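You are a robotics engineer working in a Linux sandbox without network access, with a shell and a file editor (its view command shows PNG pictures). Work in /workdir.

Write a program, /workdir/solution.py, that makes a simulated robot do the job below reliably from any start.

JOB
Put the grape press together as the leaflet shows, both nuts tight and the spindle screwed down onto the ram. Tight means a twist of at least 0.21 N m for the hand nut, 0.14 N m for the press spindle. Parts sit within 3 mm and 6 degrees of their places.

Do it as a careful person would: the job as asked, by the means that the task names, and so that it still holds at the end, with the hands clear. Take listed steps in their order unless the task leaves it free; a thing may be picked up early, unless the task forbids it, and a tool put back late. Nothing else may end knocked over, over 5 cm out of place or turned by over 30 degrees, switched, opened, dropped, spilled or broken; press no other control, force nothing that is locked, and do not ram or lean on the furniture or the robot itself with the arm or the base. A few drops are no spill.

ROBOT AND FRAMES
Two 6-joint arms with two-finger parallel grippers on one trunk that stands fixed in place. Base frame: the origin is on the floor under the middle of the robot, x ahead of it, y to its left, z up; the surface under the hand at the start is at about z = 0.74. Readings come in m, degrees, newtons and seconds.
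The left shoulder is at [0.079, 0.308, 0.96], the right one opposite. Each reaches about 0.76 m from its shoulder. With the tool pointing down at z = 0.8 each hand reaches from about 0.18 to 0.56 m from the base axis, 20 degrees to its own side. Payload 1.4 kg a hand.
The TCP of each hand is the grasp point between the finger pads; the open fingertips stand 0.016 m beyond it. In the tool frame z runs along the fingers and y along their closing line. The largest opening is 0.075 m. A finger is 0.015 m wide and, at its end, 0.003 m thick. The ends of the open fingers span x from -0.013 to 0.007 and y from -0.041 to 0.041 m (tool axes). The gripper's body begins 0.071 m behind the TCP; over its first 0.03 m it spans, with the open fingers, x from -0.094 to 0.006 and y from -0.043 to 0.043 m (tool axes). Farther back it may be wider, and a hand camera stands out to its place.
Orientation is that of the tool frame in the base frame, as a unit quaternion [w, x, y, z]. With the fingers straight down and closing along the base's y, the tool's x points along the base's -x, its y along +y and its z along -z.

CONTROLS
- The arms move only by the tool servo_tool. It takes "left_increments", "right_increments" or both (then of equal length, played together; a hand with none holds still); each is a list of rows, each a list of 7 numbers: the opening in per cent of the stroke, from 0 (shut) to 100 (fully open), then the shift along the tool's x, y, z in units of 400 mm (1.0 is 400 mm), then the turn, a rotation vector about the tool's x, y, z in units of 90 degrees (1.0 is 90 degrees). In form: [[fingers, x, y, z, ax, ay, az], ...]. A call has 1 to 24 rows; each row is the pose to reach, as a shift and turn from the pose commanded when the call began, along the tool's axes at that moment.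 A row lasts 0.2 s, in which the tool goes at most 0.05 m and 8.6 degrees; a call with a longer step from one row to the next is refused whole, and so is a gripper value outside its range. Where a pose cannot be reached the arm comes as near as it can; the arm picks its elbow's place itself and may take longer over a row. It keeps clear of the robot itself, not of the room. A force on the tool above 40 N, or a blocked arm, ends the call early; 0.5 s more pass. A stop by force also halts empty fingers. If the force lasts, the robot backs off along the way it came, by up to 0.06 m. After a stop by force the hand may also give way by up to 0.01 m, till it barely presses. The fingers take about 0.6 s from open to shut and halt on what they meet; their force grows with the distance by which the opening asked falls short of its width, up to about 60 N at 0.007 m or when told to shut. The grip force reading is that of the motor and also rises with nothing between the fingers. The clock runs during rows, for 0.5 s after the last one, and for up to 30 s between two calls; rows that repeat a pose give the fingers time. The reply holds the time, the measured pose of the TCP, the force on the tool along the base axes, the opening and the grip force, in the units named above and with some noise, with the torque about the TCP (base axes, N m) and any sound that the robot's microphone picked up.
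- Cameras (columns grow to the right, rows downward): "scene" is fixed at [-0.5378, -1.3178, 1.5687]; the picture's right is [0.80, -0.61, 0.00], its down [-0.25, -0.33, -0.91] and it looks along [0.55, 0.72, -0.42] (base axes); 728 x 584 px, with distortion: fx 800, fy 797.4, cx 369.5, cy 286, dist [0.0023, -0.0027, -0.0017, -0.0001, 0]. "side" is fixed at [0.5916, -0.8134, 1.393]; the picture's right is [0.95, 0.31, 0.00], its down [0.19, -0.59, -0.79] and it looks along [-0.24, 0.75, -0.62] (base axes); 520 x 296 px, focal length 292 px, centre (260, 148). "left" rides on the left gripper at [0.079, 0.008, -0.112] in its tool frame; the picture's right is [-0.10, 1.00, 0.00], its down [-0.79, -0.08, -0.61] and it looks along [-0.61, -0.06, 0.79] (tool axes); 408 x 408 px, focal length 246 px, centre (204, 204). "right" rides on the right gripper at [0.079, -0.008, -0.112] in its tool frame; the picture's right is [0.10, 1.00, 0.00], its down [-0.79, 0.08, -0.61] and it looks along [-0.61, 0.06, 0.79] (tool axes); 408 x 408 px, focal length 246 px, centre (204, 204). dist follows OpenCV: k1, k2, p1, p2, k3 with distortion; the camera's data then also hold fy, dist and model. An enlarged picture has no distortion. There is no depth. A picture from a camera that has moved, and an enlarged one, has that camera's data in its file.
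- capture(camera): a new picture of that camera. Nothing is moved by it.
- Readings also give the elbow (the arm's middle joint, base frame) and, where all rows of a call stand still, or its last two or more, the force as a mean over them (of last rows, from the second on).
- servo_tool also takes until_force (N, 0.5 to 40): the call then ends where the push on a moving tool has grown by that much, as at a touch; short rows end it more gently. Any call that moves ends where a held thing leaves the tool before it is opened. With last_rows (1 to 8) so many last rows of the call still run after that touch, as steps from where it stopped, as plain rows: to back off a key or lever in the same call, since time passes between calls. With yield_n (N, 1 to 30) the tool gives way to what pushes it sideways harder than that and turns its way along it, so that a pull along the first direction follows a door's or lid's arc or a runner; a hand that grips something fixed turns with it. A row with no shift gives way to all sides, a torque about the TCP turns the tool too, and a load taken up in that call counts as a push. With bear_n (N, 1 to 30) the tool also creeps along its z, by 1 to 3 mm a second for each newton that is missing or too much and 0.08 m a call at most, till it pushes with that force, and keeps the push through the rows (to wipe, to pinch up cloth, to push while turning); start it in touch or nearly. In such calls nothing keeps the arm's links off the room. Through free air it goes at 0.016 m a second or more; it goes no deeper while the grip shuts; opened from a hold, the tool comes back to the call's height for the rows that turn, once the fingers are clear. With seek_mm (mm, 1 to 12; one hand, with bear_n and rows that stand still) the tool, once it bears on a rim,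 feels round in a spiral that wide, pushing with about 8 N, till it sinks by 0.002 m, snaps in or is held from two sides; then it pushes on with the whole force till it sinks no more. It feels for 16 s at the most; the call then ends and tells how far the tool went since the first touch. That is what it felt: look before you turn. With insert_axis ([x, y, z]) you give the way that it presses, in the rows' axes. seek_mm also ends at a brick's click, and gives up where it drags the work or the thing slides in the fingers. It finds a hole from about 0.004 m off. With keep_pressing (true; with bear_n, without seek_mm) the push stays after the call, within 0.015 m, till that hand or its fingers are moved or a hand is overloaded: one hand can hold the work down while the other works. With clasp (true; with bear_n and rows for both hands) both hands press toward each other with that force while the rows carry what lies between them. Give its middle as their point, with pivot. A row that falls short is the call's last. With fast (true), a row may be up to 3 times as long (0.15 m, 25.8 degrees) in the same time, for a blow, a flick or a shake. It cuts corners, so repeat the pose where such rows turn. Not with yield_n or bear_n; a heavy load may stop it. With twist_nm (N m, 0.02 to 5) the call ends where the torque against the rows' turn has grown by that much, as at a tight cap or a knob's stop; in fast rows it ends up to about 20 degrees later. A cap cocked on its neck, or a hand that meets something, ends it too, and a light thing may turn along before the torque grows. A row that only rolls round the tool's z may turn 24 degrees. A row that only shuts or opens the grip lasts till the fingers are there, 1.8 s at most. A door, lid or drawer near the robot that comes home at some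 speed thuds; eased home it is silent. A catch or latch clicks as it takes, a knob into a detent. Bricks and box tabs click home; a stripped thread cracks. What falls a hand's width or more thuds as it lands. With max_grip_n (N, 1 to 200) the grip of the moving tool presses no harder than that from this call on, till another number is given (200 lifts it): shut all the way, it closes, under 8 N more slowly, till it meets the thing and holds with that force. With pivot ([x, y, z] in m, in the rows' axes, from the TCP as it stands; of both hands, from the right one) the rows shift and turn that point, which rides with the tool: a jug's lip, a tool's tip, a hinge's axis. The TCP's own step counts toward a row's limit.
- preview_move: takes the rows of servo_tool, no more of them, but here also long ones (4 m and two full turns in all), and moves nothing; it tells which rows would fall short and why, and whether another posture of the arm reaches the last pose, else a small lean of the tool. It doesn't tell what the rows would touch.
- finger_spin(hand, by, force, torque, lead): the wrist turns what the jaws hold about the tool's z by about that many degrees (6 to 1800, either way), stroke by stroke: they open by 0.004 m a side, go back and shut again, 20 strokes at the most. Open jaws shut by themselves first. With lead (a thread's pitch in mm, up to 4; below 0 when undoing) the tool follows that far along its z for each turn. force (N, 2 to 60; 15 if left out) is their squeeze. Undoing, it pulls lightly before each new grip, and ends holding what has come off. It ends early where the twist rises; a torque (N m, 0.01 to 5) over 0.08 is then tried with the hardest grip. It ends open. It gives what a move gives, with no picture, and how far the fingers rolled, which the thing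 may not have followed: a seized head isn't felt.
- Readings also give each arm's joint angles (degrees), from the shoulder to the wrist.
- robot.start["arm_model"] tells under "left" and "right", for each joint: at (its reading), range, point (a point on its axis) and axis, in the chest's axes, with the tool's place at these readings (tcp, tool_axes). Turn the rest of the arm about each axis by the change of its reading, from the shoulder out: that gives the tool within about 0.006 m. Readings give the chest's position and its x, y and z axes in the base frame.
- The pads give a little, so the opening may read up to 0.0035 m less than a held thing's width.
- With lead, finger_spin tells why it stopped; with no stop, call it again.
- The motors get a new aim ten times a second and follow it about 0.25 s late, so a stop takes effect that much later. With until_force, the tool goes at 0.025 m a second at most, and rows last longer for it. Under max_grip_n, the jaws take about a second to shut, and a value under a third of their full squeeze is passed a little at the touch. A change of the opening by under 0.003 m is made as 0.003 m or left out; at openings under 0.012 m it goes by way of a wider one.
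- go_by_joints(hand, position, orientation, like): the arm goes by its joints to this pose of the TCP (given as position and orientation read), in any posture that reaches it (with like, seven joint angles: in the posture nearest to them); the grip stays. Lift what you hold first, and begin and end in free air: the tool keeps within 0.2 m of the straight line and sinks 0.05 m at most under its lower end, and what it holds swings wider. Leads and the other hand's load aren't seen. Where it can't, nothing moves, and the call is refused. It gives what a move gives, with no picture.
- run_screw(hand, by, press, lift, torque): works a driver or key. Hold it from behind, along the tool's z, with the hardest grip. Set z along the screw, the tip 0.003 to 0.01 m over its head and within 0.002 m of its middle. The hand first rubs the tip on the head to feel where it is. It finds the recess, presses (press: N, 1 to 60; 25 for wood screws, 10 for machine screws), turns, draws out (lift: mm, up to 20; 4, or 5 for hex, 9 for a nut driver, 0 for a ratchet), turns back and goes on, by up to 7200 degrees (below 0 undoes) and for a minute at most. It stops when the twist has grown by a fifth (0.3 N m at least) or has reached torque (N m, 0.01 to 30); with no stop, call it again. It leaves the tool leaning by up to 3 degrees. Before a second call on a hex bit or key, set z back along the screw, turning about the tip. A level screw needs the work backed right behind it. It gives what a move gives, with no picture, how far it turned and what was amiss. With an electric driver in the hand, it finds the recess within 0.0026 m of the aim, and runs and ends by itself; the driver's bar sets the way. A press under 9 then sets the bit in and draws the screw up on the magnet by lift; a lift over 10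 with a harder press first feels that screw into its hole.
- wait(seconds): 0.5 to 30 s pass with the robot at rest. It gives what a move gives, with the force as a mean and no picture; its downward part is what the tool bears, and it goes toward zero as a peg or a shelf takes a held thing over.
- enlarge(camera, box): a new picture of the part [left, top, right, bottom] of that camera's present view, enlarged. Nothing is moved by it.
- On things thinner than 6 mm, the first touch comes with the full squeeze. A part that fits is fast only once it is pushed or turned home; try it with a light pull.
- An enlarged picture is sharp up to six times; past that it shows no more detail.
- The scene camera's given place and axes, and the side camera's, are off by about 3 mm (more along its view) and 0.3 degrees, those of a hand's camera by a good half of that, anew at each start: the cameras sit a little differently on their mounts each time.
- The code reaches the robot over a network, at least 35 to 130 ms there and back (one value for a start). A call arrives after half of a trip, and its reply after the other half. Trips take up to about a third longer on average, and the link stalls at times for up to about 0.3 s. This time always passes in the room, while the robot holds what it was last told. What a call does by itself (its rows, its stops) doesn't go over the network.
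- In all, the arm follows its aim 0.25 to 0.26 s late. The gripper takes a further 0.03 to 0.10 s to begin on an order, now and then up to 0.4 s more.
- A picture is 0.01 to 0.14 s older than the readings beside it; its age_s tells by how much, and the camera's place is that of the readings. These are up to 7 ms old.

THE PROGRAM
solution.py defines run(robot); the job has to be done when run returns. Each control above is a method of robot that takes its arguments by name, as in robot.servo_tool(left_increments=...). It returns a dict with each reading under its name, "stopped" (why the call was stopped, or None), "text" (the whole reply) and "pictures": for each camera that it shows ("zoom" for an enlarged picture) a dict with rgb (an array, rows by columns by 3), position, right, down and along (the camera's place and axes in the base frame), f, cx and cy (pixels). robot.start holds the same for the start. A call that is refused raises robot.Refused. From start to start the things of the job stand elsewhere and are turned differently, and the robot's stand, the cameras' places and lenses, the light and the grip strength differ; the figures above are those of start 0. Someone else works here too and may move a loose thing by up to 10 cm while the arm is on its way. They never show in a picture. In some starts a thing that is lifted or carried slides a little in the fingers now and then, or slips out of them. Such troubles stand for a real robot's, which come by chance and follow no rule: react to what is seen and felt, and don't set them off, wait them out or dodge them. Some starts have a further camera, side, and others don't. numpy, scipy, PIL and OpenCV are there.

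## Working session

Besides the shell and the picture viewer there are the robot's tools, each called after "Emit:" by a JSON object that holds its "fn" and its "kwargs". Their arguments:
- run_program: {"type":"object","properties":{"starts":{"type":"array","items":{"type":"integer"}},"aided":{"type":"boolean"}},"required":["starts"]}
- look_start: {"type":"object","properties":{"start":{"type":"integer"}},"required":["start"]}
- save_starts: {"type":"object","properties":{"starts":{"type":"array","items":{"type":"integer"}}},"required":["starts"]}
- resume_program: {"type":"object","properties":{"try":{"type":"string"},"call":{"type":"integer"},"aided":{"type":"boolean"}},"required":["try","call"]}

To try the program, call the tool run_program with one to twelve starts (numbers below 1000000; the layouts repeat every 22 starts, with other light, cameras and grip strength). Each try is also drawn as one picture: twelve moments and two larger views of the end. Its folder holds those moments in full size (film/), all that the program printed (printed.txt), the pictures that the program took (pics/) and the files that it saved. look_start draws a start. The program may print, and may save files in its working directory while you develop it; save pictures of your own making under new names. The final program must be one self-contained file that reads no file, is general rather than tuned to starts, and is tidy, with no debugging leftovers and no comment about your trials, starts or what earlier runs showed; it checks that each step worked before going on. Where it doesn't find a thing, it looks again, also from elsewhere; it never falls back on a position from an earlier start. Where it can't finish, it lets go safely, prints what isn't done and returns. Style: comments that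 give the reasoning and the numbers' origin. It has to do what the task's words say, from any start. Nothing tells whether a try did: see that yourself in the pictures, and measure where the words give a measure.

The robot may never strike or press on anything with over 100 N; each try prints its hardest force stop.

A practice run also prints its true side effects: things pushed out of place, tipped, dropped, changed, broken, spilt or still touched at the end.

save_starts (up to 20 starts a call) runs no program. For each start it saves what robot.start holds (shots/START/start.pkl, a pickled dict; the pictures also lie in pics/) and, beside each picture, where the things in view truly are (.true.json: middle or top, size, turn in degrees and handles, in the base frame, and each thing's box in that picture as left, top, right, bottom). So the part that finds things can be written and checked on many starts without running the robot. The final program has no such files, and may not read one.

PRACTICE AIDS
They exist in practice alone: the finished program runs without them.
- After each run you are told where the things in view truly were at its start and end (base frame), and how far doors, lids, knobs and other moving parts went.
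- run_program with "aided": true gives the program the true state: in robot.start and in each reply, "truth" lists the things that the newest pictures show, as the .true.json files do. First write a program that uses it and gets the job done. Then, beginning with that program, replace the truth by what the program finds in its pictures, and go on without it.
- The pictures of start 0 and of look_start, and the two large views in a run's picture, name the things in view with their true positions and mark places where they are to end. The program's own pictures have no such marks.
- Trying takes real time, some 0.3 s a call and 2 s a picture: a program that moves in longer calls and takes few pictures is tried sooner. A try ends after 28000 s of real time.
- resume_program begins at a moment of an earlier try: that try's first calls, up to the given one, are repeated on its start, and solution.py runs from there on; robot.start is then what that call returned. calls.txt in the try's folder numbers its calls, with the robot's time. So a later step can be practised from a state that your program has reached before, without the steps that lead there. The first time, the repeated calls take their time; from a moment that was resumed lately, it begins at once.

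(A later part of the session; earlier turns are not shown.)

```bash
cd /workdir; cat src/h_plan.py
```

```text
# ---------------------------------------------------------------------------
# Planning: which hand takes a part how, where it changes grip, and how the arm gets there
# ---------------------------------------------------------------------------
ROOM = 20 * MM          # kept on the way
STRAY = 40 * MM         # how far the soft arm may swing off its path at full speed; slower, it strays that much less
GAP = 12 * MM           # how much wider than a part the fingers open
REACH_IN = 32 * MM      # from this far back the fingers go in straight
REGRIP = 2.5            # the cost of setting a part down and taking it up again


class Surroundings:
    """All that an arm has to keep clear of, leaving out the things in `but`."""

    def __init__(self, world, hand, but=()):
        self.hand = hand
        self.solids = [world.trunk] + [(thing.shape, thing.pose) for thing in world.known(but) if not thing.held]
        other = next(h for h in world.hands if h is not hand)
        self.other = [balls[FINGERS:] for balls in other.arm.balls(other.q, other.arm.opening)]

    def balls(self, q, opening):
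        """The arm's balls; those of body and links, which were measured more coarsely, are made larger."""
        centres, radii = self.hand.arm.balls(q, opening)
        return centres, radii + np.where(np.arange(len(radii)) < FINGERS, 0, radii / 5)

    @staticmethod
    def distance(centres, radii, solids, most=1.5 * ROOM):
        """The least distance of each set of balls from the solids, up to `most`."""
        least = np.full(centres.shape[:-1], most)
        radii = np.broadcast_to(radii, least.shape)
        for shape, pose in solids:
            local = apply(inv(pose), centres)
            near = np.maximum(shape.bounds[0] - local, local - shape.bounds[1]).max(axis=-1) < radii + least
            least[near] = np.minimum(least[near], shape.distance(local[near]) - radii[near])
        return least.min(axis=-1)

    def clearance(self, q, opening, held=None, most=1.5 * ROOM):
        """How far the arm and what it holds are from everything else, for a stack of postures."""
        centres, radii = self.balls(q, opening)
        apart = (lengths(centres[:, FINGERS:, None] - self.other[0]) - self.other[1]).min(axis=-1) - radii[FINGERS:]
        if held:
            T = self.hand.arm.tool(q) @ held.local
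            centres = np.concatenate([centres, held.shape.skin @ T[:, :3, :3].swapaxes(1, 2) + T[:, None, :3, 3]], axis=1)
            radii = np.r_[radii, np.zeros(len(held.shape.skin))]
        return np.minimum.reduce([self.distance(centres, radii, self.solids, most), apart.min(axis=-1), self.hand.arm.folded(q),
                                  (centres[..., 2] - radii).min(axis=-1) - TABLE])

    def opening(self, tool, width):
        """The opening that gives the fingers the most room on their way in to a pose."""
        q = self.hand.arm.joints(np.array([tool @ shift(0, 0, -back) for back in np.linspace(0, REACH_IN, 5)]))
        openings = np.minimum(width + GAP * np.array([0.7, 1, 1.3, 1.6, 2]), STROKE)
        rooms = [self.distance(*(part[..., :FINGERS, :] if part.ndim > 1 else part[:FINGERS] for part in self.balls(q, opening)),
                               self.solids).min() - opening / 20 for opening in openings]
        return openings[np.argmax(rooms)]

    def exposure(self, points):
        """What it would cost to lose a part there: more from higher up, over other things, and toward the trunk."""
        crowd = sum(np.exp(-(lengths((points - apply(pose, shape.middle))[..., :2]) / (0.7 * shape.radius + 0.03)) ** 2)
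                    for shape, pose in self.solids[1:])
        return (points[..., 2] - TABLE) / 0.1 + crowd + 3 * ramp(points[..., 0], 0.24, 0.17)

    def detours(self, ends):
        """Postures round the way between two others: with the arm drawn back, and with the tool higher or aside."""
        arm, between = self.hand.arm, np.linspace(*ends, 5)
        raised = [q + np.array([0, -back, fold, back - fold - tip, 0, 0]) * DEG
                  for q in between[::2] for back in (6, 14, 28, 45) for fold in (-12, 5, 25) for tip in (0, 20)]
        tools = arm.tool(between)
        low, high = sorted(tools[[0, -1], 2, 3])
        asides = [0 * X] + [(0.12 if heading % 90 else 0.07) * radial(heading) for heading in range(0, 360, 45)]
        aside = arm.joints(np.array([shift(*way + Z * (height - T[2, 3])) @ T for T in tools for way in asides
                                     for height in (low + 0.015, (low + high) / 2 + 0.03, high + 0.015, high + 0.08)]))
        return np.vstack([np.clip(raised, LOWEST + 3 * DEG, HIGHEST - 3 * DEG), aside[slack(aside) > 5 * DEG]])

    def path(self, goal, opening, held=None):
        """Postures to go through from the present one to the goal. Parts are carried low and over the bare table."""
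        arm, ends = self.hand.arm, np.array([self.hand.q, goal])
        nodes = np.vstack([ends, self.detours(ends)])
        tight, places = self.clearance(ends, opening, held), arm.tool(ends)[:, :3, 3]

        def clear(q, room):
            # Next to its ends the way may be as narrow as they are.
            away = lengths(arm.tool(q)[:, None, :3, 3] - places)
            return self.clearance(q, opening, held) > np.minimum(room, (tight - 1.5 * MM + 0.15 * away).min(axis=1))

        for room in (ROOM, ROOM / 2):
            free = nodes[clear(nodes, room)]
            apart = lengths((free[:, None] - free) * [1, 1, 1, 0.6, 0.5, 0.3])
            costs = apart + 0.2
            if held:
                middles = (arm.tool(free) @ held.local)[:, :3] @ np.r_[held.shape.middle, 1]
                legs = middles - middles[:, None]
                costs += 1.2 * lengths(legs) * sum(self.exposure(middles[:, None] + share * legs) for share in (0.125, 0.375, 0.625, 0.875))
            tried = set()
            while len(tried) < 800:
                total, before = shortest_path(costs, indices=0, return_predecessors=True)
                if total[1] == np.inf:
                    break
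                way = [1]
                while way[0]:
                    way.insert(0, before[way[0]])
                legs = [leg for leg in zip(way, way[1:]) if leg not in tried]
                if not legs:
                    return list(free[way[1:]])
                i, j = legs[0]
                tried.add((i, j))
                if not clear(np.linspace(free[i], free[j], 3 + int(norm(free[j] - free[i]) / (2.5 * DEG))), room).all():
                    costs[i, j] = costs[j, i] = np.inf
                    # Legs that begin and end near these two postures are likely to be blocked as well.
                    alike = np.outer(*np.exp(-(apart[[i, j]] / 0.35) ** 2))
                    costs += 0.8 * (alike + alike.T)
        raise Trouble(f"the {arm.side} arm finds no clear way")

    def paced(self, start, goal, opening, held):
        """Runs of postures a row apart, one run to a call: easing in and out, and slower where there is less room."""
        q = np.linspace(start, goal, 41)
        steps = row_lengths(self.hand.arm.tool(q))
        room = self.clearance((q[1:] + q[:-1]) / 2, opening, held, 2.5 * STRAY)
        along = np.cumsum(steps) - steps / 2
        # The pace changes by 0.12 of the full speed from row to row; it is down well before a narrow spot.
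        paces = np.r_[np.clip(room / (2.5 * STRAY), 0.18, 0.6 if held else 0.9), 0.15, 0.15]
        paces = np.sqrt(paces ** 2 + 0.24 * np.abs(along[:, None] - np.r_[along, 0, steps.sum()])).min(axis=1)
        times = np.r_[0, np.cumsum(steps / paces + 1e-6)]
        if times[-1] > MOST_ROWS - 3:
            middle = q[np.searchsorted(times, times[-1] / 2)]
            return self.paced(start, middle, opening, held) + self.paced(middle, goal, opening, held)
        shares = np.interp(np.linspace(0, times[-1], math.ceil(times[-1]) + 1)[1:], times, np.linspace(0, 1, 41))
        return [start + shares[:, None] * (goal - start)]


class Planner:
    def __init__(self, world):
        self.world = world

    def rate(self, hand, thing, place, grips, roughly=False, spare=1.0, planned=()):
        """The cost of each grip on the thing at a place, for each of its equal turns; inf where it won't do.

        `roughly` asks only whether the arm reaches; `spare` scales the margins asked for; `planned` are
        places to count as filled.
        """
        tools = place.pose @ thing.kind.turns @ np.array([grip.pose for grip in grips])[:, None]
        # The pads are to lie beside the part, not over and under it.
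        askew = np.abs(tools[..., 2, 1])
        costs = np.where(askew < 0.6, 4 * askew + [[grip.cost] for grip in grips], np.inf)
        fit = np.nonzero(costs < np.inf)
        # The empty hand comes and goes along its fingers, the part along the place's way.
        poses = [tools[fit] @ shift(0, 0, -back) for back in ((0,) if roughly else (0, 0.4 * REACH_IN, REACH_IN))]
        poses += [shift(*stop) @ tools[fit] for stop in place.way[:1 if roughly else None]]
        q = hand.arm.joints(np.stack(poses, axis=1))
        loose = slack(q - hand.offset).min(axis=1)
        # A stretched arm is softer, and a wrist bent far sideways follows less well.
        stretch = ramp(q[:, 0, 2], 75 * DEG, LOWEST[2]) + (q[:, 0, 4] / HIGHEST[4]) ** 2
        own = np.where(loose > spare * 2.5 * DEG, stretch + 2 * ramp(loose, 14 * DEG, 2.5 * DEG) ** 2, np.inf)
        if not roughly:
            around = Surroundings(self.world, hand, [thing])
            around.solids += [(other.kind.shape, other.pose) for other in planned]
            widths = np.array([grip.width for grip in grips])[fit[0]]
            for width in set(widths):
                some = (widths == width) & (own < np.inf)
                centres, radii = around.balls(q[some], width + GAP)
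                room = np.minimum(around.distance(centres, radii, around.solids), hand.arm.folded(q[some])).min(axis=1, initial=1)
                # The open fingers also have to get past the part itself, which looks the same at every turn.
                itself = around.distance(centres[:, :3], radii, [(thing.shape, place.pose)]).min(axis=1, initial=1)
                # A lean that is a little off takes the camera and the body much farther off than the fingers.
                table = (centres[:, 0, :, 2] - radii - 6 * MM * (np.arange(len(radii)) >= FINGERS)).min(axis=1, initial=1) - TABLE
                own[some] += np.where(np.minimum.reduce([room, itself, table]) > (spare - 0.5) * 3 * MM,
                                      3 * ramp(room, 14 * MM, 0) ** 2 + 2 * ramp(itself, 4.5 * MM, 1.5 * MM), np.inf)
            own += 6 * self.world.behind_trunk(hand, poses[2], apply(place.pose, thing.shape.middle))
            if place.owner:
                landmarks = apply(place.owner.root.pose, place.owner.root.shape.skin[:60])
                own += 2 * ramp(self.world.cameras[hand].shows(shift(*place.way[-1]) @ tools[fit], landmarks), 0.15, 0)
        if place.guided and thing.kind is SPINDLE:
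            # From above, its knob hides its tip.
            eyes = (inv(place.pose) @ tools[fit] @ self.world.cameras[hand].local)[:, :3, 3]
            own += 5 * ramp(unit(eyes)[:, 2], math.cos(29 * DEG), math.cos(17 * DEG))
        costs[fit] += own
        # What has failed here before is shunned: that hand a little, and that very grip more.
        failed = [grip for who, grip, spot in thing.setbacks if who is hand and norm(spot - place.pose[:3, 3]) < 0.06]
        return costs + [[len(failed) + 2.5 * failed.count(grip.square)] for grip in grips]

    def spare_places(self, thing):
        """Where the thing can be set down between grips: in its holder, or on the table amid the things' places."""
        kind, others = thing.kind, self.world.known([thing])
        places = [rack for rack in self.world.racks
                  if rack.kind is kind and rack.owner.known and self.world.sitter(rack) in (None, thing)]
        points = np.vstack(self.world.trodden + [apply(other.pose, other.shape.skin) for other in self.world.known() if not other.held])
        table = cv2.convexHull(points[points[:, 2] < TABLE + 0.03, :2].astype(np.float32))
        cells = np.array([(x, y, 0) for x in np.arange(0.22, 0.66, 0.035) for y in np.arange(-0.45, 0.75, 0.035)
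                          if cv2.pointPolygonTest(table, (float(x), float(y)), True) > 0.6 * kind.shape.radius])
        solids = [(other.shape, other.pose) for other in others]
        for rest, wobble in zip(kind.rests + kind.falls, kind.wobbles):
            for pose in kind.lying(30, [rest]):
                room = Surroundings.distance(apply(pose, kind.shape.skin[:60]) + cells[:, None], 0, solids)
                places += [Socket(None, kind, shift(*cell) @ pose, wobble=wobble) for cell in cells[room > ROOM]]
        if thing.held and not thing.home.owner and Surroundings.distance(apply(thing.home.pose, kind.shape.skin), 0, solids) > 0:
            places.append(thing.home)
        return places

    def haven(self, thing):
        """The nearest spare place in which the hand can set down what it holds, else the one that it came from."""
        places = sorted(self.spare_places(thing), key=lambda place: norm(gap(thing.pose, place.pose)[:3]) + place.wobble)
        return next((place for place in places if self.rate(thing.parent, thing, place, [thing.grip], spare=0.4).min() < np.inf),
                    thing.home)

    def takes(self, thing, spare):
        """For each hand and grip: the cost of taking the thing where it is, and the Grip to go in with."""
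        place, grips, found = thing.place, thing.kind.grips, []
        for hand in self.world.hands:
            found += zip(self.rate(hand, thing, place, grips, spare=spare).min(axis=1), grips)
        if min(cost for cost, _ in found) > 4:
            for k, (hand, grip) in enumerate(itertools.product(self.world.hands, grips)):
                costs = self.rate(hand, thing, place, grip.makeshifts, spare=0.6 * spare).min(axis=1) + 1
                if costs.min() < found[k][0]:
                    found[k] = costs.min(), grip.makeshifts[costs.argmin()]
        return found

    def route(self, thing, goal, spare=1.0):
        """The first leg of the best way to the goal: the hand, its Grip, the place to go to, and the whole cost."""
        kind, hands = thing.kind, self.world.hands
        holds = list(itertools.product(hands, kind.grips))
        if thing.held:
            first = [(np.inf, None)] * len(holds) + [(0, thing.grip)]
            holds.append((thing.parent, thing.grip))
        else:
            first = self.takes(thing, spare)

        def row(place, roughly):
            costs = [self.rate(hand, thing, place, kind.grips, roughly, spare).min(axis=1) for hand in hands]
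            if thing.held:
                # A part that is in the hand already is worth narrower margins.
                costs.append(self.rate(thing.parent, thing, place, [holds[-1][1]], roughly, 0.4 * spare).min(axis=1))
            detour = sum(norm((place.pose - end.pose)[:2, 3]) for end in (thing, goal)) - norm((thing.pose - goal.pose)[:2, 3])
            return np.concatenate(costs) + (place is not goal) * (REGRIP + place.wobble + 1.5 * detour) / 2

        taking = np.array([cost for cost, _ in first])
        places, costs = [goal], row(goal, False)[None]
        if (taking + costs[0]).min() > taking.min() + costs[0].min() + REGRIP or np.isinf(taking + costs[0]).all():
            places += self.spare_places(thing)
            costs = np.array([costs[0]] + [row(place, True) for place in places[1:]])
        # Places are checked for room only once the best way leads through them.
        checked = np.arange(len(places)) == 0
        while True:
            onward, steps = np.where(np.arange(len(places)) == 0, 0, np.inf), []
            for _ in range(3):
                totals = costs + onward[:, None]
                by_hold = totals.min(axis=0)
                steps.append((totals.argmin(axis=0), (costs + by_hold).argmin(axis=1)))
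                onward[1:] = (costs + by_hold).min(axis=1)[1:]
            hold, total = (taking + by_hold).argmin(), (taking + by_hold).min()
            if total == np.inf:
                raise Trouble(f"no hand gets the {kind.name} to its place")
            way = [steps[-1][0][hold]]
            for next_place, next_hold in steps[-2::-1]:
                way.append(next_place[next_hold[way[-1]]] if way[-1] else 0)
            if checked[way].all():
                return holds[hold][0], first[hold][1], places[way[0]], total
            for k in way:
                if not checked[k]:
                    costs[k], checked[k] = row(places[k], False), True
            # The longer the search, the more an unchecked place has to promise.
            costs[~checked] += 0.01

    def strokes(self, thing, thread):
        """The hand, the Grip and the turns to go through, clockwise, that screw a knob down in few and easy strokes."""
        kind, options = thing.kind, []
        wide = [Grip(grip.pose, min(grip.width + GAP, STROKE - GAP), grip.cost) for grip in kind.grips
                if grip.width > 0.03 and grip.pose[2, 2] < -0.3]
        ends = [Socket(None, kind, kind.stance(pose), [(0, 0, 0)]) for pose in (thing.pose, thread.pose)]
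        for hand in self.world.hands:
            costs = np.maximum(*[self.rate(hand, thing, place, wide) for place in ends])
            for (grip, row), first, count in itertools.product(zip(wide, costs), range(len(kind.turns)), range(3, 14)):
                run = first - np.arange(count)
                options.append((row[run].mean() + 12 / (count - 1), hand, grip, run * math.tau / len(kind.turns)))
        cost, *best = min(options, key=lambda option: option[0])
        if cost == np.inf:
            raise Trouble(f"no hand can turn the {kind.name}")
        return best
```

```bash
cd /workdir; cat src/i_work.py
```

```text
# ---------------------------------------------------------------------------
# What a hand can do
# ---------------------------------------------------------------------------
FULL_GRIP = 200         # as max_grip_n, no limit
WRIST_FRICTION = 0.08   # N m; the most that the twist reads while a knob turns freely
CREEP = 3.6 * MM        # a step in tight spots
# How the tool has to stand for a spot to be in the middle of the picture's free part: the spot's distance
# from the shoulder, the tool's distance, its height and its lean. The tallest thing's top is at 1.0 m.
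VANTAGE = np.array([[0.15, 0.18, 1.0, -8], [0.2, 0.2, 1.0, -3], [0.37, 0.29, 1.02, 10], [0.555, 0.38, 1.05, 22],
                    [0.67, 0.47, 1.05, 25]])
PARKED = 62, 0.2, 1.03, 10
TUG = 25 * MM           # how far the pan's rod is drawn at a time


def dragged(pose, rod, drawn):
    """The pan's pose once a rod has been drawn aside. A plate of this size swings about a point half as far beyond its middle."""
    lever = (rod - pose[:3, 3]) * (X + Y) * 1.5
    return shift(*drawn) @ turn(np.cross(lever, drawn) / (lever @ lever), rod) @ pose


class Worker:
    def __init__(self, world, planner, hand):
        self.world, self.planner, self.hand, self.arm = world, planner, hand, hand.arm
        self.parked = False
        self.gripped = 0        # the opening with which the part in the hand was taken

    @property
    def held(self):
        return next((thing for thing in self.world.known() if thing.parent is self.hand), None)

    # --- moving

    def joints(self, poses):
        """What the joints read when the tool truly is at these poses."""
        q = self.arm.joints(np.array(poses)) - self.hand.offset
        if slack(q).min() < -2 * DEG:
            raise Trouble(f"the {self.arm.side} arm doesn't reach")
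        self.parked = False
        return q

    def slide(self, T, step=10 * MM):
        """Takes the tool straight to a pose, by `step` a row. It strays by a few mm."""
        way = gap(self.hand.pose, T)
        count = math.ceil(max(norm(way[:3]), 0.15 * norm(way[3:]), 1e-6) / step)
        self.arm.follow(self.joints([nudged(self.hand.pose, way * (k + 1) / count) for k in range(count)]))

    def creep(self, T, way):
        """Takes the tool from `way` off a pose to that pose, in steps that each correct the last.

        Returns how far it is left behind. The arm is soft, so if something is in the way the tool just
        lags, pushing with about a newton for every 3 mm; what is then learnt of its friction is void.
        """
        learnt, lag = (self.arm.band.copy(), self.arm.band_doubt.copy()), 0
        for share in np.linspace(1, 0, math.ceil(norm(way) / CREEP) + 1)[1:]:
            self.arm.step(self.joints(shift(*way * share) @ T))
            lag = gap(T, self.hand.pose)[:3] @ unit(way)
            if lag > share * norm(way) + 1.6 * CREEP:
                break
        self.arm.band, self.arm.band_doubt = learnt
        return lag

    def settle(self, T, within, tip=(0, 0, 0)):
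        self.arm.settle(self.joints(T), within, tip)

    def travel(self, q):
        around, load = Surroundings(self.world, self.hand), (max(self.arm.opening, self.arm.width), self.held)
        self.parked = False
        for via in around.path(q, *load):
            for run in around.paced(self.hand.q, via, *load):
                self.arm.follow(run - self.hand.offset)

    def roomy(self, T, thing=None):
        """The nearest pose over T, straight up or up toward the shoulder, with room to come and go and the thing in sight."""
        inward = unit((self.arm.base - T[:3, 3]) * (X + Y))
        around, best = Surroundings(self.world, self.hand), []
        for way in (Z, Z + 0.5 * inward, Z + 1.5 * inward):
            rises = np.arange(0, 0.12, 0.008) / norm(way)
            poses = np.array([shift(*way * rise) @ T for rise in rises])
            q = self.arm.joints(poses)
            room = around.clearance(q, max(self.arm.opening, self.arm.width), self.held)
            reached = slack(q - self.hand.offset) > min(2 * DEG, slack(q[0] - self.hand.offset) - DEG)
            passable = np.minimum.accumulate(reached & (room > min(room[0], 5 * MM) - 1.5 * MM))
            merit = np.minimum(room, ROOM) - 0.05 * rises * norm(way) ** 2
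            merit += [ROOM * (not thing or self.world.in_sight(self.hand, pose, thing)) for pose in poses]
            best += zip(merit[passable], poses[passable])
        return max(best, key=lambda entry: entry[0])[1]

    def rise(self):
        T = self.roomy(self.hand.pose)
        if norm(gap(self.hand.pose, T)) > 4 * MM:
            self.slide(T)

    def retreat(self):
        """Gets the hand out of wherever a step has failed, and checks that it still holds its part."""
        self.arm.relax()
        if self.held:
            self.arm.fingers(0)
            if self.arm.opening < self.gripped / 2:
                self.world.lose(self.held)
                self.arm.carry(0)
        elif self.arm.width == 0:
            self.arm.fingers(self.arm.opening + GAP)
        if not self.held and Surroundings(self.world, self.hand).clearance(self.hand.q[None], self.arm.opening)[0] < ROOM / 2:
            self.slide(self.hand.pose @ shift(0, 0, -REACH_IN), 7 * MM)
        self.rise()

    def posture(self, heading, distance, height, lean):
        yaw = self.arm.sign * heading * DEG
        place = self.arm.base[:2] + distance * radial(yaw / DEG)[:2]
        return self.arm.joints(placed(*place, height, yaw) @ turn(Y * (180 - lean) * DEG))

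    def park(self):
        if not self.parked:
            self.rise()
            self.travel(self.posture(*PARKED))
            self.parked = True

    # --- looking

    def scout(self, spot):
        """Looks at a spot on the table for the things that are missing."""
        x, y, _ = spot - self.arm.base
        heading = np.clip(self.arm.sign * math.atan2(y, x) / DEG, -65, 125)
        if not self.held:
            self.arm.width = 10 * MM
        self.rise()
        self.travel(self.posture(heading, *(np.interp(math.hypot(x, y), VANTAGE[:, 0], row) for row in VANTAGE.T[1:])))
        self.world.look(self.hand)
        self.world.search(self.hand)

    def glance(self, thing, place=None, margin=0.012):
        """Measures a thing closely, and with it what it is to be put on. True if the thing was seen."""
        points = apply(thing.pose, thing.shape.skin)
        base = [other for other in self.world.known([thing]) if place and place.owner and other.root is place.owner.root]
        if place and place.guided:
            points = np.vstack([points, points - Z * 0.02])
        return thing in self.world.look(self.hand, base + [thing], np.vstack([points + margin, points - margin]))

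    def study(self, thing, place=None):
        """A glance that has to show where the thing is."""
        world = self.world
        seen = self.glance(thing, place)
        for swing in (12, 35):
            if not seen and thing.held:
                # It may have slid, or swung about the line between the pads.
                world.belief.loosen(thing, along_own(thing.pose, spread((4, 1, 4), (3, swing, 3)), self.hand.pose))
                seen = self.glance(thing, place, 0.025)
        if not seen:
            if thing.known and not thing.held:
                world.lose(thing)
            raise Trouble(f"the {thing.kind.name} isn't seen where it should be")
        # Its place may be out of the picture, as long as other things there tell where it is.
        if place and place.owner and not (place.owner.known and world.doubt(thing, place.owner) < 4 * MM):
            raise Trouble(f"the {place.owner.kind.name} isn't seen where it should be")

    # --- taking and putting

    def best_turn(self, thing, place, grip):
        costs = self.planner.rate(self.hand, thing, place, [grip], spare=0.15)[0]
        if costs.min() == np.inf:
            raise Trouble(f"no room for the hand at the {thing.kind.name}")
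        return thing.kind.turns[costs.argmin()]

    def reach_for(self, thing, grip, spin):
        """Brings the open fingers round a thing. `spin` is the one of its equal turns to take it by."""
        def target(back):
            return thing.place.pose @ spin @ grip.pose @ shift(0, 0, -back)

        planned, known = target(0), self.world.known()
        self.arm.width = Surroundings(self.world, self.hand).opening(planned, grip.width)
        self.travel(self.arm.joints(self.roomy(target(REACH_IN), thing)))
        self.study(thing)
        if len(self.world.known()) < len(known) or norm(gap(planned, target(0)) * [1, 1, 1, 0.1, 0.1, 0.1]) > 20 * MM:
            raise Trouble("something has been moved")
        if Surroundings(self.world, self.hand, [thing]).clearance(self.arm.joints(target(0)[None]), self.arm.width) < -2 * MM:
            raise Trouble(f"no room for the hand at the {thing.kind.name}")
        self.slide(target(REACH_IN))
        self.settle(target(REACH_IN), 1.5 * MM)
        # Where the thing is hidden from here, the things that hide it tell where it is.
        (self.study if self.world.in_sight(self.hand, self.hand.pose, thing) else self.glance)(thing)
        self.settle(target(REACH_IN), 2 * MM)
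        self.slide(target(0), 5 * MM)
        self.settle(target(0), 1.2 * MM)

    def pick(self, thing, grip):
        place = thing.place
        spin = self.best_turn(thing, place, grip)
        self.reach_for(thing, grip, spin)
        self.arm.fingers(0, max_grip_n=FULL_GRIP)
        if abs(self.arm.opening - grip.square.width + 1.5 * MM) > 5 * MM:
            self.let_go(grip.width)
            raise Trouble(f"the fingers didn't shut on the {thing.kind.name} as they should")
        self.world.grasp(self.hand, thing, grip.square)
        self.gripped = self.arm.opening
        start = self.hand.pose
        for stop in place.way[::-1] if place.owner and not place.guided else place.way[:1]:
            self.slide(shift(*stop) @ start, 8 * MM)
        self.rise()
        self.glance(thing)

    def let_go(self, width):
        """Opens the fingers and draws them back."""
        self.arm.carry(0)
        self.arm.relax()
        self.arm.fingers(width + GAP)
        self.slide(self.hand.pose @ shift(0, 0, -REACH_IN), 7 * MM)

    def put(self, thing, place, upset=lambda: False):
        """Takes what the hand holds to a place and leaves it there, unless the pictures show the press `upset`."""
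        spin = self.best_turn(thing, place, thing.grip)

        def target(stop):
            return shift(*stop) @ place.pose @ spin @ thing.grip.pose

        def line_up(stop, within):
            for _ in range(4):
                self.study(thing, place)
                if upset():
                    raise Trouble("a part has been pushed out of its place")
                off = gap(self.hand.pose @ inv(thing.grip.pose), shift(*stop) @ place.pose @ spin)
                if max(norm(off[:2]), abs(off[2]) / 2, thing.shape.radius * abs(off[5]), 0.04 * norm(off[3:])) < within:
                    break
                self.settle(target(stop), 0.8 * within, thing.local[:3, 3])
                # Over a short way the readings are as good as another look.
                if norm(off[:3]) < 3 * within:
                    break

        def go_in(aside):
            last = None
            for stop, within in zip(place.way, place.stops[:, 2]):
                stop = stop + aside
                if last is None or norm(last - stop) > 15 * MM:
                    self.slide(target(stop), 8 * MM)
                    self.settle(target(stop), within, thing.local[:3, 3])
                elif self.creep(target(stop), last - stop) > CREEP:
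                    return False
                line_up(stop, within)
                last = stop
            # Whatever a part could catch on is over 10 mm high, but for the spindle's hole, which is 8 mm deep.
            return self.lower(target(aside), last - aside, (4 if thing.kind is SPINDLE else 6) * MM)

        self.travel(self.arm.joints(self.roomy(target(place.way[0]))))
        self.study(thing, place)
        # What the pictures say may be off, most of all along the line of sight, so later tries aim a little aside.
        sight = unit(gap(self.world.cameras[self.hand].pose, place.pose)[:3] * (X + Y))
        asides = np.array([(0, 0), (0, 0), (1.5, 0), (-1.5, 0), (0, 1.2), (0, -1.2), (3, 0), (-3, 0)]) * MM
        for aside in asides @ [sight, np.cross(Z, sight)] if place.guided else np.zeros((3, 3)):
            if go_in(aside):
                break
            self.slide(shift(0, 0, 8 * MM) @ self.hand.pose, 4 * MM)
        else:
            self.slide(target(place.way[0]), 8 * MM)
            raise Trouble(f"the {thing.kind.name} doesn't go down into its place")
        width = thing.grip.width
        self.world.release(thing, place)
        self.let_go(width)
        self.study(thing, place)
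        self.world.bed(thing, place)
        self.rise()

    def lower(self, T, way, short):
        """Lowers a part from `way` over its seat until it stands on it. False if it is held up over `short` above."""
        height = norm(way)
        if height > 25 * MM:
            if self.creep(shift(*way - Z * 3 * CREEP) @ T, Z * 3 * CREEP) > 1.3 * CREEP:
                return False
            # From here on the rod leads it.
            for height in np.linspace(height - 3 * CREEP, 5 * MM, 2 + int(height / 0.05))[1:]:
                self.slide(shift(*unit(way) * height) @ T, 6 * MM)
                if gap(T, self.hand.pose)[2] > height + 10 * MM:
                    return False
        # Pushed farther than this, the soft wrist would slide the part aside.
        beyond = 1 * MM
        return self.creep(shift(0, 0, -beyond) @ T, unit(way) * (height + beyond)) < beyond + short

    def tug(self, pan, grip, way):
        """Draws the pan a little that way by one of its rods."""
        self.reach_for(pan, grip, UPRIGHT)
        self.clutch(pan, FULL_GRIP)
        start = self.hand.pose
        # The pan slides at some 10 N, by which time the soft arm's command is 30 mm ahead.
        for _ in range(12):
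            self.arm.send([shift(*way * step * MM) @ self.arm.command for step in (3, 6, 6)])
            drawn = gap(start, self.hand.pose)[:3] * (X + Y)
            if norm(drawn) > TUG:
                break
        pan.local = dragged(pan.local, start[:3, 3], drawn)
        self.world.belief.loosen(pan, pan.play(5, 4))
        self.let_go(grip.width)
        self.study(pan)
        self.rise()

    def clutch(self, thing, force):
        """Shuts the fingers on a thing that stays where it is."""
        self.arm.fingers(0, max_grip_n=force)
        if abs(self.arm.opening - thing.kind.grips[0].width) > 4 * MM:
            raise Trouble(f"the fingers didn't shut on the {thing.kind.name} as they should")

    # --- screwing

    def screw(self, thing, thread, grip, angles):
        """Turns a knob down its thread in strokes through `angles`, until it is tight."""
        def poses(angles):
            top, left = thing.place.pose, max(0, thread.miss(thing)[2])
            sunk = np.clip(thread.pitch * (angles[0] - angles) / math.tau, 0, left)
            axis = placed(*thread.pose[:2, 3], top[2, 3], yaw_of(top))
            return [axis @ placed(0, 0, -down, angle) @ grip.pose for down, angle in zip(sunk, angles)]

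        def stiff(path):
            # The pads' friction is about 1, so they slip at half as much again as the twist that is asked for.
            self.clutch(thing, max(6, 1.5 * thread.torque / thing.kind.grips[0].width))
            return self.arm.follow(self.joints(path[1:]), twist_nm=0.3) or self.arm.torque[2] > 1.5 * WRIST_FRICTION

        def tight(path):
            # A grip of several times that doesn't creep, so at rest the reading tells the twist, to within the wrist's friction.
            self.clutch(thing, 6.7 * thread.torque / thing.kind.grips[0].width)
            for T in path[1:]:
                self.arm.follow(self.joints([T]))
                if self.arm.torque[2] > 1.6 * thread.torque + WRIST_FRICTION:
                    return True
            return False

        self.reach_for(thing, grip, turn(Z * angles[0]))
        turns = max(0, thread.miss(thing)[2]) / thread.pitch
        down = False
        for stroke in range(int(1.5 * turns * math.tau / (angles[0] - angles[-1])) + 6):
            run = angles[0] - np.arange(0, 40, 2.5) * DEG if down else angles
            path = poses(run)
            thread.tight, down = (tight(path), False) if down else (False, stiff(path))
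            reached = np.argmin([norm(gap(T, self.hand.pose)[3:]) for T in path])
            thing.local = thing.local @ placed(0, 0, gap(path[0], path[reached])[2], run[reached] - run[0])
            self.world.belief.loosen(thing, spread((0.1, 0.1, 0.3 * thread.pitch / MM), (0.1, 0.1, 20)))
            thread.start.local = shift(0, 0, thread.miss(thing)[2]) @ thread.local
            if thread.tight:
                break
            self.arm.relax()
            self.arm.fingers(grip.width + GAP)
            self.arm.follow(self.joints(poses(run[reached::-1])))
            if stroke % 3 == 2 and self.glance(thing, thread):
                down |= thread.miss(thing)[2] < 0.2 * MM
            self.settle(poses(angles)[0], (1.2 if down else 2.5) * MM)
        self.let_go(grip.width)
        self.glance(thing, thread)
        self.rise()
        thread.tight = thread.tight and thread.miss(thing)[2] < 3 * MM
        if not thread.tight:
            raise Trouble(f"the {thing.kind.name} doesn't get tight on its seat")
```

```bash
cd /workdir; cat src/j_job.py; cat exp/t_fall.py
```

```text
# ---------------------------------------------------------------------------
# The job
# ---------------------------------------------------------------------------
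BAR_SEAT = FLOOR + TUBE_LENGTH
NUT_SEAT = BAR_SEAT + BAR_HEIGHT
RAM_TOP = FLOOR + DISH_FLOOR + RAM_HEIGHT
NUT_START, SPINDLE_START = 155, 139     # how far they slide down before their threads catch
GRACE = 1.8 * MM                        # for parts that were put right: later pictures show them less closely
TRIES = 10


class EyePair(Socket):
    """A staple's place follows the two eyes as they truly stand."""

    def __init__(self, pan, halves, side):
        super().__init__(pan, STAPLE, shift(0, side * EYE_Y * MM, (FLOOR + EYE_TOP - LEG) * MM), over(LEG), True)
        self.halves = halves

    @property
    def pose(self):
        if any(half.parent is not self.owner for half in self.halves):
            return super().pose
        both = np.array([(EYE_X, y, EYE_TOP - LEG) for y in (-EYE_Y, EYE_Y)]) * MM
        eyes = np.vstack([apply(inv(self.owner.pose) @ half.pose, both) for half in self.halves])
        first, second = sorted(eyes[np.argsort(lengths(eyes - self.local[:3, 3]))[:2]].tolist())
        (x, y, _), (dx, dy, _) = np.add(first, second) / 2, np.subtract(second, first)
        return self.owner.pose @ placed(x, y, self.local[2, 3], math.atan2(dy, dx))


class Thread(Socket):
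    """Where a knob is when it is tight. `start` is the place that it is screwed down from."""

    def __init__(self, owner, kind, x, tight, caught, top, pitch, torque):
        super().__init__(owner, kind, shift(x * MM, 0, tight * MM), guided=True)
        self.start = Socket(owner, kind, shift(x * MM, 0, caught * MM), over(top - caught), True)
        self.pitch, self.torque, self.tight = pitch * MM, torque, False


def leaflet_steps(world):
    """The places in the press, in the leaflet's order. Those of one step may be filled in any order."""
    pan, bar, sides = world.one(PAN), world.one(BAR), (-1, 1)

    def on_pan(kind, x, z, stops, guided=False, yaw=0):
        return Socket(pan, kind, placed(x * MM, 0, z * MM, yaw), stops, guided)

    # A half has 2 to 3 mm of room between the dish (17 mm high) and the pan's ring (11.6 mm). It comes
    # down a little to the outside, clear of the dish and the other half, and moves in over the ring.
    sideways = (12, 95, 4), (12, 27, 2), (12, 14.5, 2), (0, 14.5, 1), (0, 2, 0.9)
    return [[on_pan(DISH, 0, FLOOR, [(0, 25, 4), (0, 11, 2.5), (0, 2, 0.8)])],
            [on_pan(HALF, 0, FLOOR, sideways, yaw=yaw) for yaw in (0, math.pi)],
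            [EyePair(pan, world.all(HALF), side) for side in sides],
            [on_pan(RAM, 0, FLOOR + DISH_FLOOR, [(0, 92, 2.5), (0, 26, 2), (0, 16.5, 1.3), (0, 2, 0.9)])],
            [on_pan(TUBE, side * ROD_X, FLOOR, over(ROD_TOP - FLOOR), True) for side in sides],
            [on_pan(BAR, 0, BAR_SEAT, over(ROD_TOP - BAR_SEAT), True)],
            [Thread(pan, NUT, side * ROD_X, NUT_SEAT, NUT_START, ROD_TOP, 1.25, 0.21) for side in sides],
            [Thread(bar, SPINDLE, 0, RAM_TOP - BAR_SEAT, SPINDLE_START - BAR_SEAT, BAR_HEIGHT, 3, 0.14)]]


# Where to look for things: headings outward from each shoulder (degrees) and distances. The second round fills the gaps.
LOOKOUTS = ([(-25, 0.25), (-60, 0.33), (-45, 0.55), (-8, 0.55), (30, 0.5), (25, 0.28)],
            [(70, 0.25), (110, 0.25), (68, 0.52), (12, 0.67), (10, 0.4), (-28, 0.67), (-30, 0.4), (-62, 0.5), (-45, 0.15), (0, 0.15)])


class Job:
    def __init__(self, robot):
        self.world = World(robot)
        self.planner = Planner(self.world)
        self.workers = {hand: Worker(self.world, self.planner, hand) for hand in self.world.hands}
        self.steps = leaflet_steps(self.world)
        self.puts = collections.Counter()
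        self.pan_spots = []
        self.steps_done = 0

    def worker(self, hand):
        """The hand's Worker, once the other arm is out of its way."""
        for other in self.workers.values():
            if other.hand is not hand:
                other.park()
        return self.workers[hand]

    def survey(self, kinds):
        """Looks at one spot after another until all things of these kinds are found. Leads come first."""
        world, visited = self.world, []
        spots = [(hand, hand.arm.base + distance * radial(hand.arm.sign * heading))
                 for lookouts in LOOKOUTS for hand in world.hands for heading, distance in lookouts]
        if world.leads:
            spots.sort(key=lambda entry: min(norm((entry[1] - lead)[:2]) for lead in world.leads))
        while spots and not all(thing.known for kind in kinds for thing in world.all(kind)):
            while world.leads:
                lead = world.leads.pop()
                if len(visited) < 40 and all(norm((lead - spot)[:2]) > 0.07 for spot in visited):
                    spots.insert(0, (min(world.hands, key=lambda hand: norm(lead - hand.arm.base)), lead))
            hand, spot = spots.pop(0)
            world.thorough |= len(visited) >= 2 * len(LOOKOUTS[0])
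            visited.append(spot)
            self.worker(hand).scout(spot)
        world.leads.clear()

    def seated(self, goal, grace=0):
        """Whether a part sits in the place, with a margin to the 3 mm allowed that narrows with each try."""
        thing = self.world.sitter(goal)
        if not thing:
            return False
        miss = goal.miss(thing)
        aside = (adjoint(shift(*-thing.shape.middle * (X + Y))) @ miss)[:2]
        allowed = (2 + 0.5 * max(self.puts[goal] - 1, 0) + 2 * goal.guided) * MM + grace
        return (max(norm(aside), abs(miss[5]) * thing.shape.radius * (not goal.guided)) < allowed
                and miss[2] < 5 * MM and norm(miss[3:5]) < (5 + 3 * goal.guided) * DEG)

    def fill(self, goal):
        """Brings a part to its place in the press."""
        if goal not in self.world.sockets:
            self.world.sockets.append(goal)
        for _ in range(14):
            if self.seated(goal):
                return
            sitter = self.world.sitter(goal)
            loose = [thing for thing in self.world.all(goal.kind) if thing.known and thing.root is not goal.owner.root]
            things = [sitter] if sitter else [thing for thing in loose if thing.held] or loose
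            if any(thing.held and thing not in things for thing in self.world.things):
                self.clear_hands()
            routes = []
            for spare, thing in itertools.product((1, 0.5), things):
                with contextlib.suppress(Trouble):
                    routes.append((*self.planner.route(thing, goal, spare), thing))
                if routes and thing is things[-1]:
                    break
            if not routes:
                raise Trouble(f"no {goal.kind.name} can be brought to its place")
            hand, grip, place, _, thing = min(routes, key=lambda route: route[3])
            worker = self.worker(hand)
            # It counts as a setback until it has worked.
            thing.setbacks.append((hand, grip.square, (place if thing.held else thing).pose[:3, 3]))
            if thing.held:
                worker.put(thing, place, self.upset)
                self.puts[place] += 1
            else:
                worker.pick(thing, grip)
            thing.setbacks.pop()
        raise Trouble(f"the {goal.kind.name} doesn't stay in its place")

    def best_tug(self):
        """The hand, Grip and way of the tug that eases the hard places in the press the most; None if none helps."""
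        world, pan, stands = self.world, self.world.one(PAN), self.world.one(PAN).local
        places = [goal.start for step in self.steps for goal in step]

        def hardness(k):
            # Within easy reach no place costs over 3. Round parts let the tool lean for reach, and get by with more.
            kind = places[k].kind
            cost = min(self.planner.rate(hand, world.one(kind), places[k], kind.grips, planned=places[:k]).min() for hand in world.hands)
            return np.clip(cost - (6 if kind.round else 3.5), 0, 10)

        hard, best = [k for k in range(len(places)) if hardness(k)], None
        least = sum(map(hardness, hard))
        others = [world.trunk] + [(thing.shape, thing.pose) for thing in world.known([pan])]
        for side in (-1, 1) if hard else ():
            grips = [grip for grip in PAN.grips if grip.pose[0, 3] * side > 0]
            costs = np.array([self.planner.rate(hand, pan, pan.place, grips)[:, 0] for hand in world.hands])
            hand, grip = np.unravel_index(costs.argmin(), costs.shape)
            # The pan is pulled, not pushed: pushed, it would swing to either side.
            for heading in range(-70, 71, 35) if costs.min() < np.inf else ():
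                way = stands[:3, :3] @ radial(heading) * side
                pan.local = dragged(stands, apply(stands, X * side * ROD_X * MM), way * TUG)
                left = sum(map(hardness, hard)) + abs(heading) / 1000
                if left < least and Surroundings.distance(apply(pan.local, pan.shape.skin), 0, others) > 3 * MM:
                    least, best = left, (world.hands[hand], grips[grip], way)
                pan.local = stands
        return best

    def place_pan(self):
        """Draws the pan a little aside if a place in the press is too far from the arms or too close to the trunk."""
        pan = self.world.one(PAN)
        # After two tugs at the most, the pan is within 45 mm and 20 degrees of where it stood.
        while len(self.pan_spots) < 2 and all(norm(pan.pose[:3, 3] - spot) < 18 * MM for spot in self.pan_spots):
            tug = self.best_tug()
            if not tug:
                break
            self.pan_spots.append(pan.pose[:3, 3])
            self.worker(tug[0]).tug(pan, *tug[1:])

    def done(self, goal, grace=0):
        return goal.tight if isinstance(goal, Thread) else self.seated(goal, grace)

    def upset(self):
        """Whether a part of the step before has been pushed off its place, while nothing is on top of it yet."""
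        before, step = ([[]] + self.steps)[self.steps_done:][:2]
        return not (any(self.world.sitter(goal.start) for goal in step) or all(self.done(goal, GRACE) for goal in before))

    def complete(self, goal):
        self.survey([goal.kind])
        if goal.kind is DISH and not any(worker.held for worker in self.workers.values()):
            self.place_pan()
        self.fill(goal.start)
        if isinstance(goal, Thread):
            thing = self.world.sitter(goal.start)
            hand, grip, angles = self.planner.strokes(thing, goal)
            self.worker(hand).screw(thing, goal, grip, angles)

    def advance(self):
        """Sees to one place. Of two, the farther comes first, so that no part is in the arm's way."""
        self.survey([PAN])
        if not self.world.one(PAN).known:
            raise Trouble("the pan isn't found")
        self.steps_done -= self.upset()
        waiting = [goal for goal in self.steps[self.steps_done] if not self.done(goal)]
        if waiting:
            self.complete(max(waiting, key=lambda goal: apply(goal.pose, goal.kind.shape.middle)[0]))
        else:
            self.steps_done += 1

    def persist(self, action, *arguments, tries=TRIES):
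        """Tries an action until it works. Returns what went wrong last if it never does."""
        reason = None
        for _ in range(tries):
            try:
                for worker in self.workers.values():
                    if reason and not worker.parked:
                        worker.retreat()
                return action(*arguments)
            except (Trouble, self.world.robot.Refused) as trouble:
                reason = str(trouble)
        return reason

    def clear_hands(self):
        """Sets down what a hand still holds, and parks both arms."""
        for hand, worker in self.workers.items():
            if worker.held:
                self.worker(hand).put(worker.held, self.planner.haven(worker.held))
        for worker in self.workers.values():
            worker.park()

    def assemble(self):
        """Returns why it had to stop, or None."""
        self.persist(self.clear_hands)
        self.persist(self.survey, KINDS, tries=3)
        # Twelve places and eight steps, and as much again for parts that have to be put back.
        for _ in range(40):
            reason = self.persist(self.advance)
            if reason or self.steps_done == len(self.steps):
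                return reason
        return "the parts don't stay in their places"


def run(robot):
    job = Job(robot)
    reason = job.assemble() or "it has left its place since it was put in"
    job.persist(job.clear_hands, tries=3)
    undone = [goal.kind.name for step in job.steps for goal in step if not job.done(goal, GRACE)]
    if undone:
        print(f"Not done: {', '.join(undone)}; {reason}.")
    else:
        print("The press is put together, with the nuts and the spindle tight.")
exec(open('/workdir/exp/t_plan.py').read().split("if __name__")[0])
# t_fall.py kind rest_index n starts...
kind=globals()[sys.argv[1]]; rests=[(kind.rests+kind.falls)[int(k)] for k in sys.argv[2].split(',')]; n=int(sys.argv[3])
for s in map(int,sys.argv[4:]):
    w=world_of(s); pl=Planner(w); pan=w.one(PAN); rng=np.random.default_rng(s); out=[]; t0=time.time(); go=None
    if not pan.known or not all(t.known for t in w.all(kind)): continue
    for step in leaflet_steps(w):
        for goal in sorted(step, key=lambda goal: -apply(goal.pose, goal.kind.shape.middle)[0]):
            goal=goal.start
            if goal.kind is kind: go=go or goal; continue
            if go: continue
            th=[t for t in w.all(goal.kind) if t.root is not pan][0]; th.found=True; w.suppose(th,goal.pose,goal)
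    th=w.all(kind)[0]; a=th.middle.copy(); b=go.pose[:3,3]
    for rest in rests:
      for i in range(n):
        for _ in range(500):
            P=turn(Z*rng.uniform(0,7))@rest; m=a+(b-a)*rng.uniform(0,1)+rng.normal(0,.035,3); P=shift(*(m-apply(P,kind.shape.middle))[:2],TABLE)@P
            if m[0]>0.2 and Surroundings.distance(apply(P,kind.shape.skin),0,[(o.shape,o.pose) for o in w.known([th])])>0.002: break
        w.suppose(th,P); r='FAIL'
        for spare in (1,.5):
            try: r='%.0f%s'%(pl.route(th,go,spare)[3],'*'*(spare<1)); break
            except Trouble: pass
        if r=='FAIL': r+='(%d,%d,y%d%s)'%(*m[:2]/MM,math.atan2(P[1,2],P[0,2])/DEG,'' if min(c for c,g in pl.takes(th,.5))<np.inf else ' take')
        out.append(r)
      out.append('|')
    print(s,'%.0fs'%(time.time()-t0),' '.join(out),flush=True)
```

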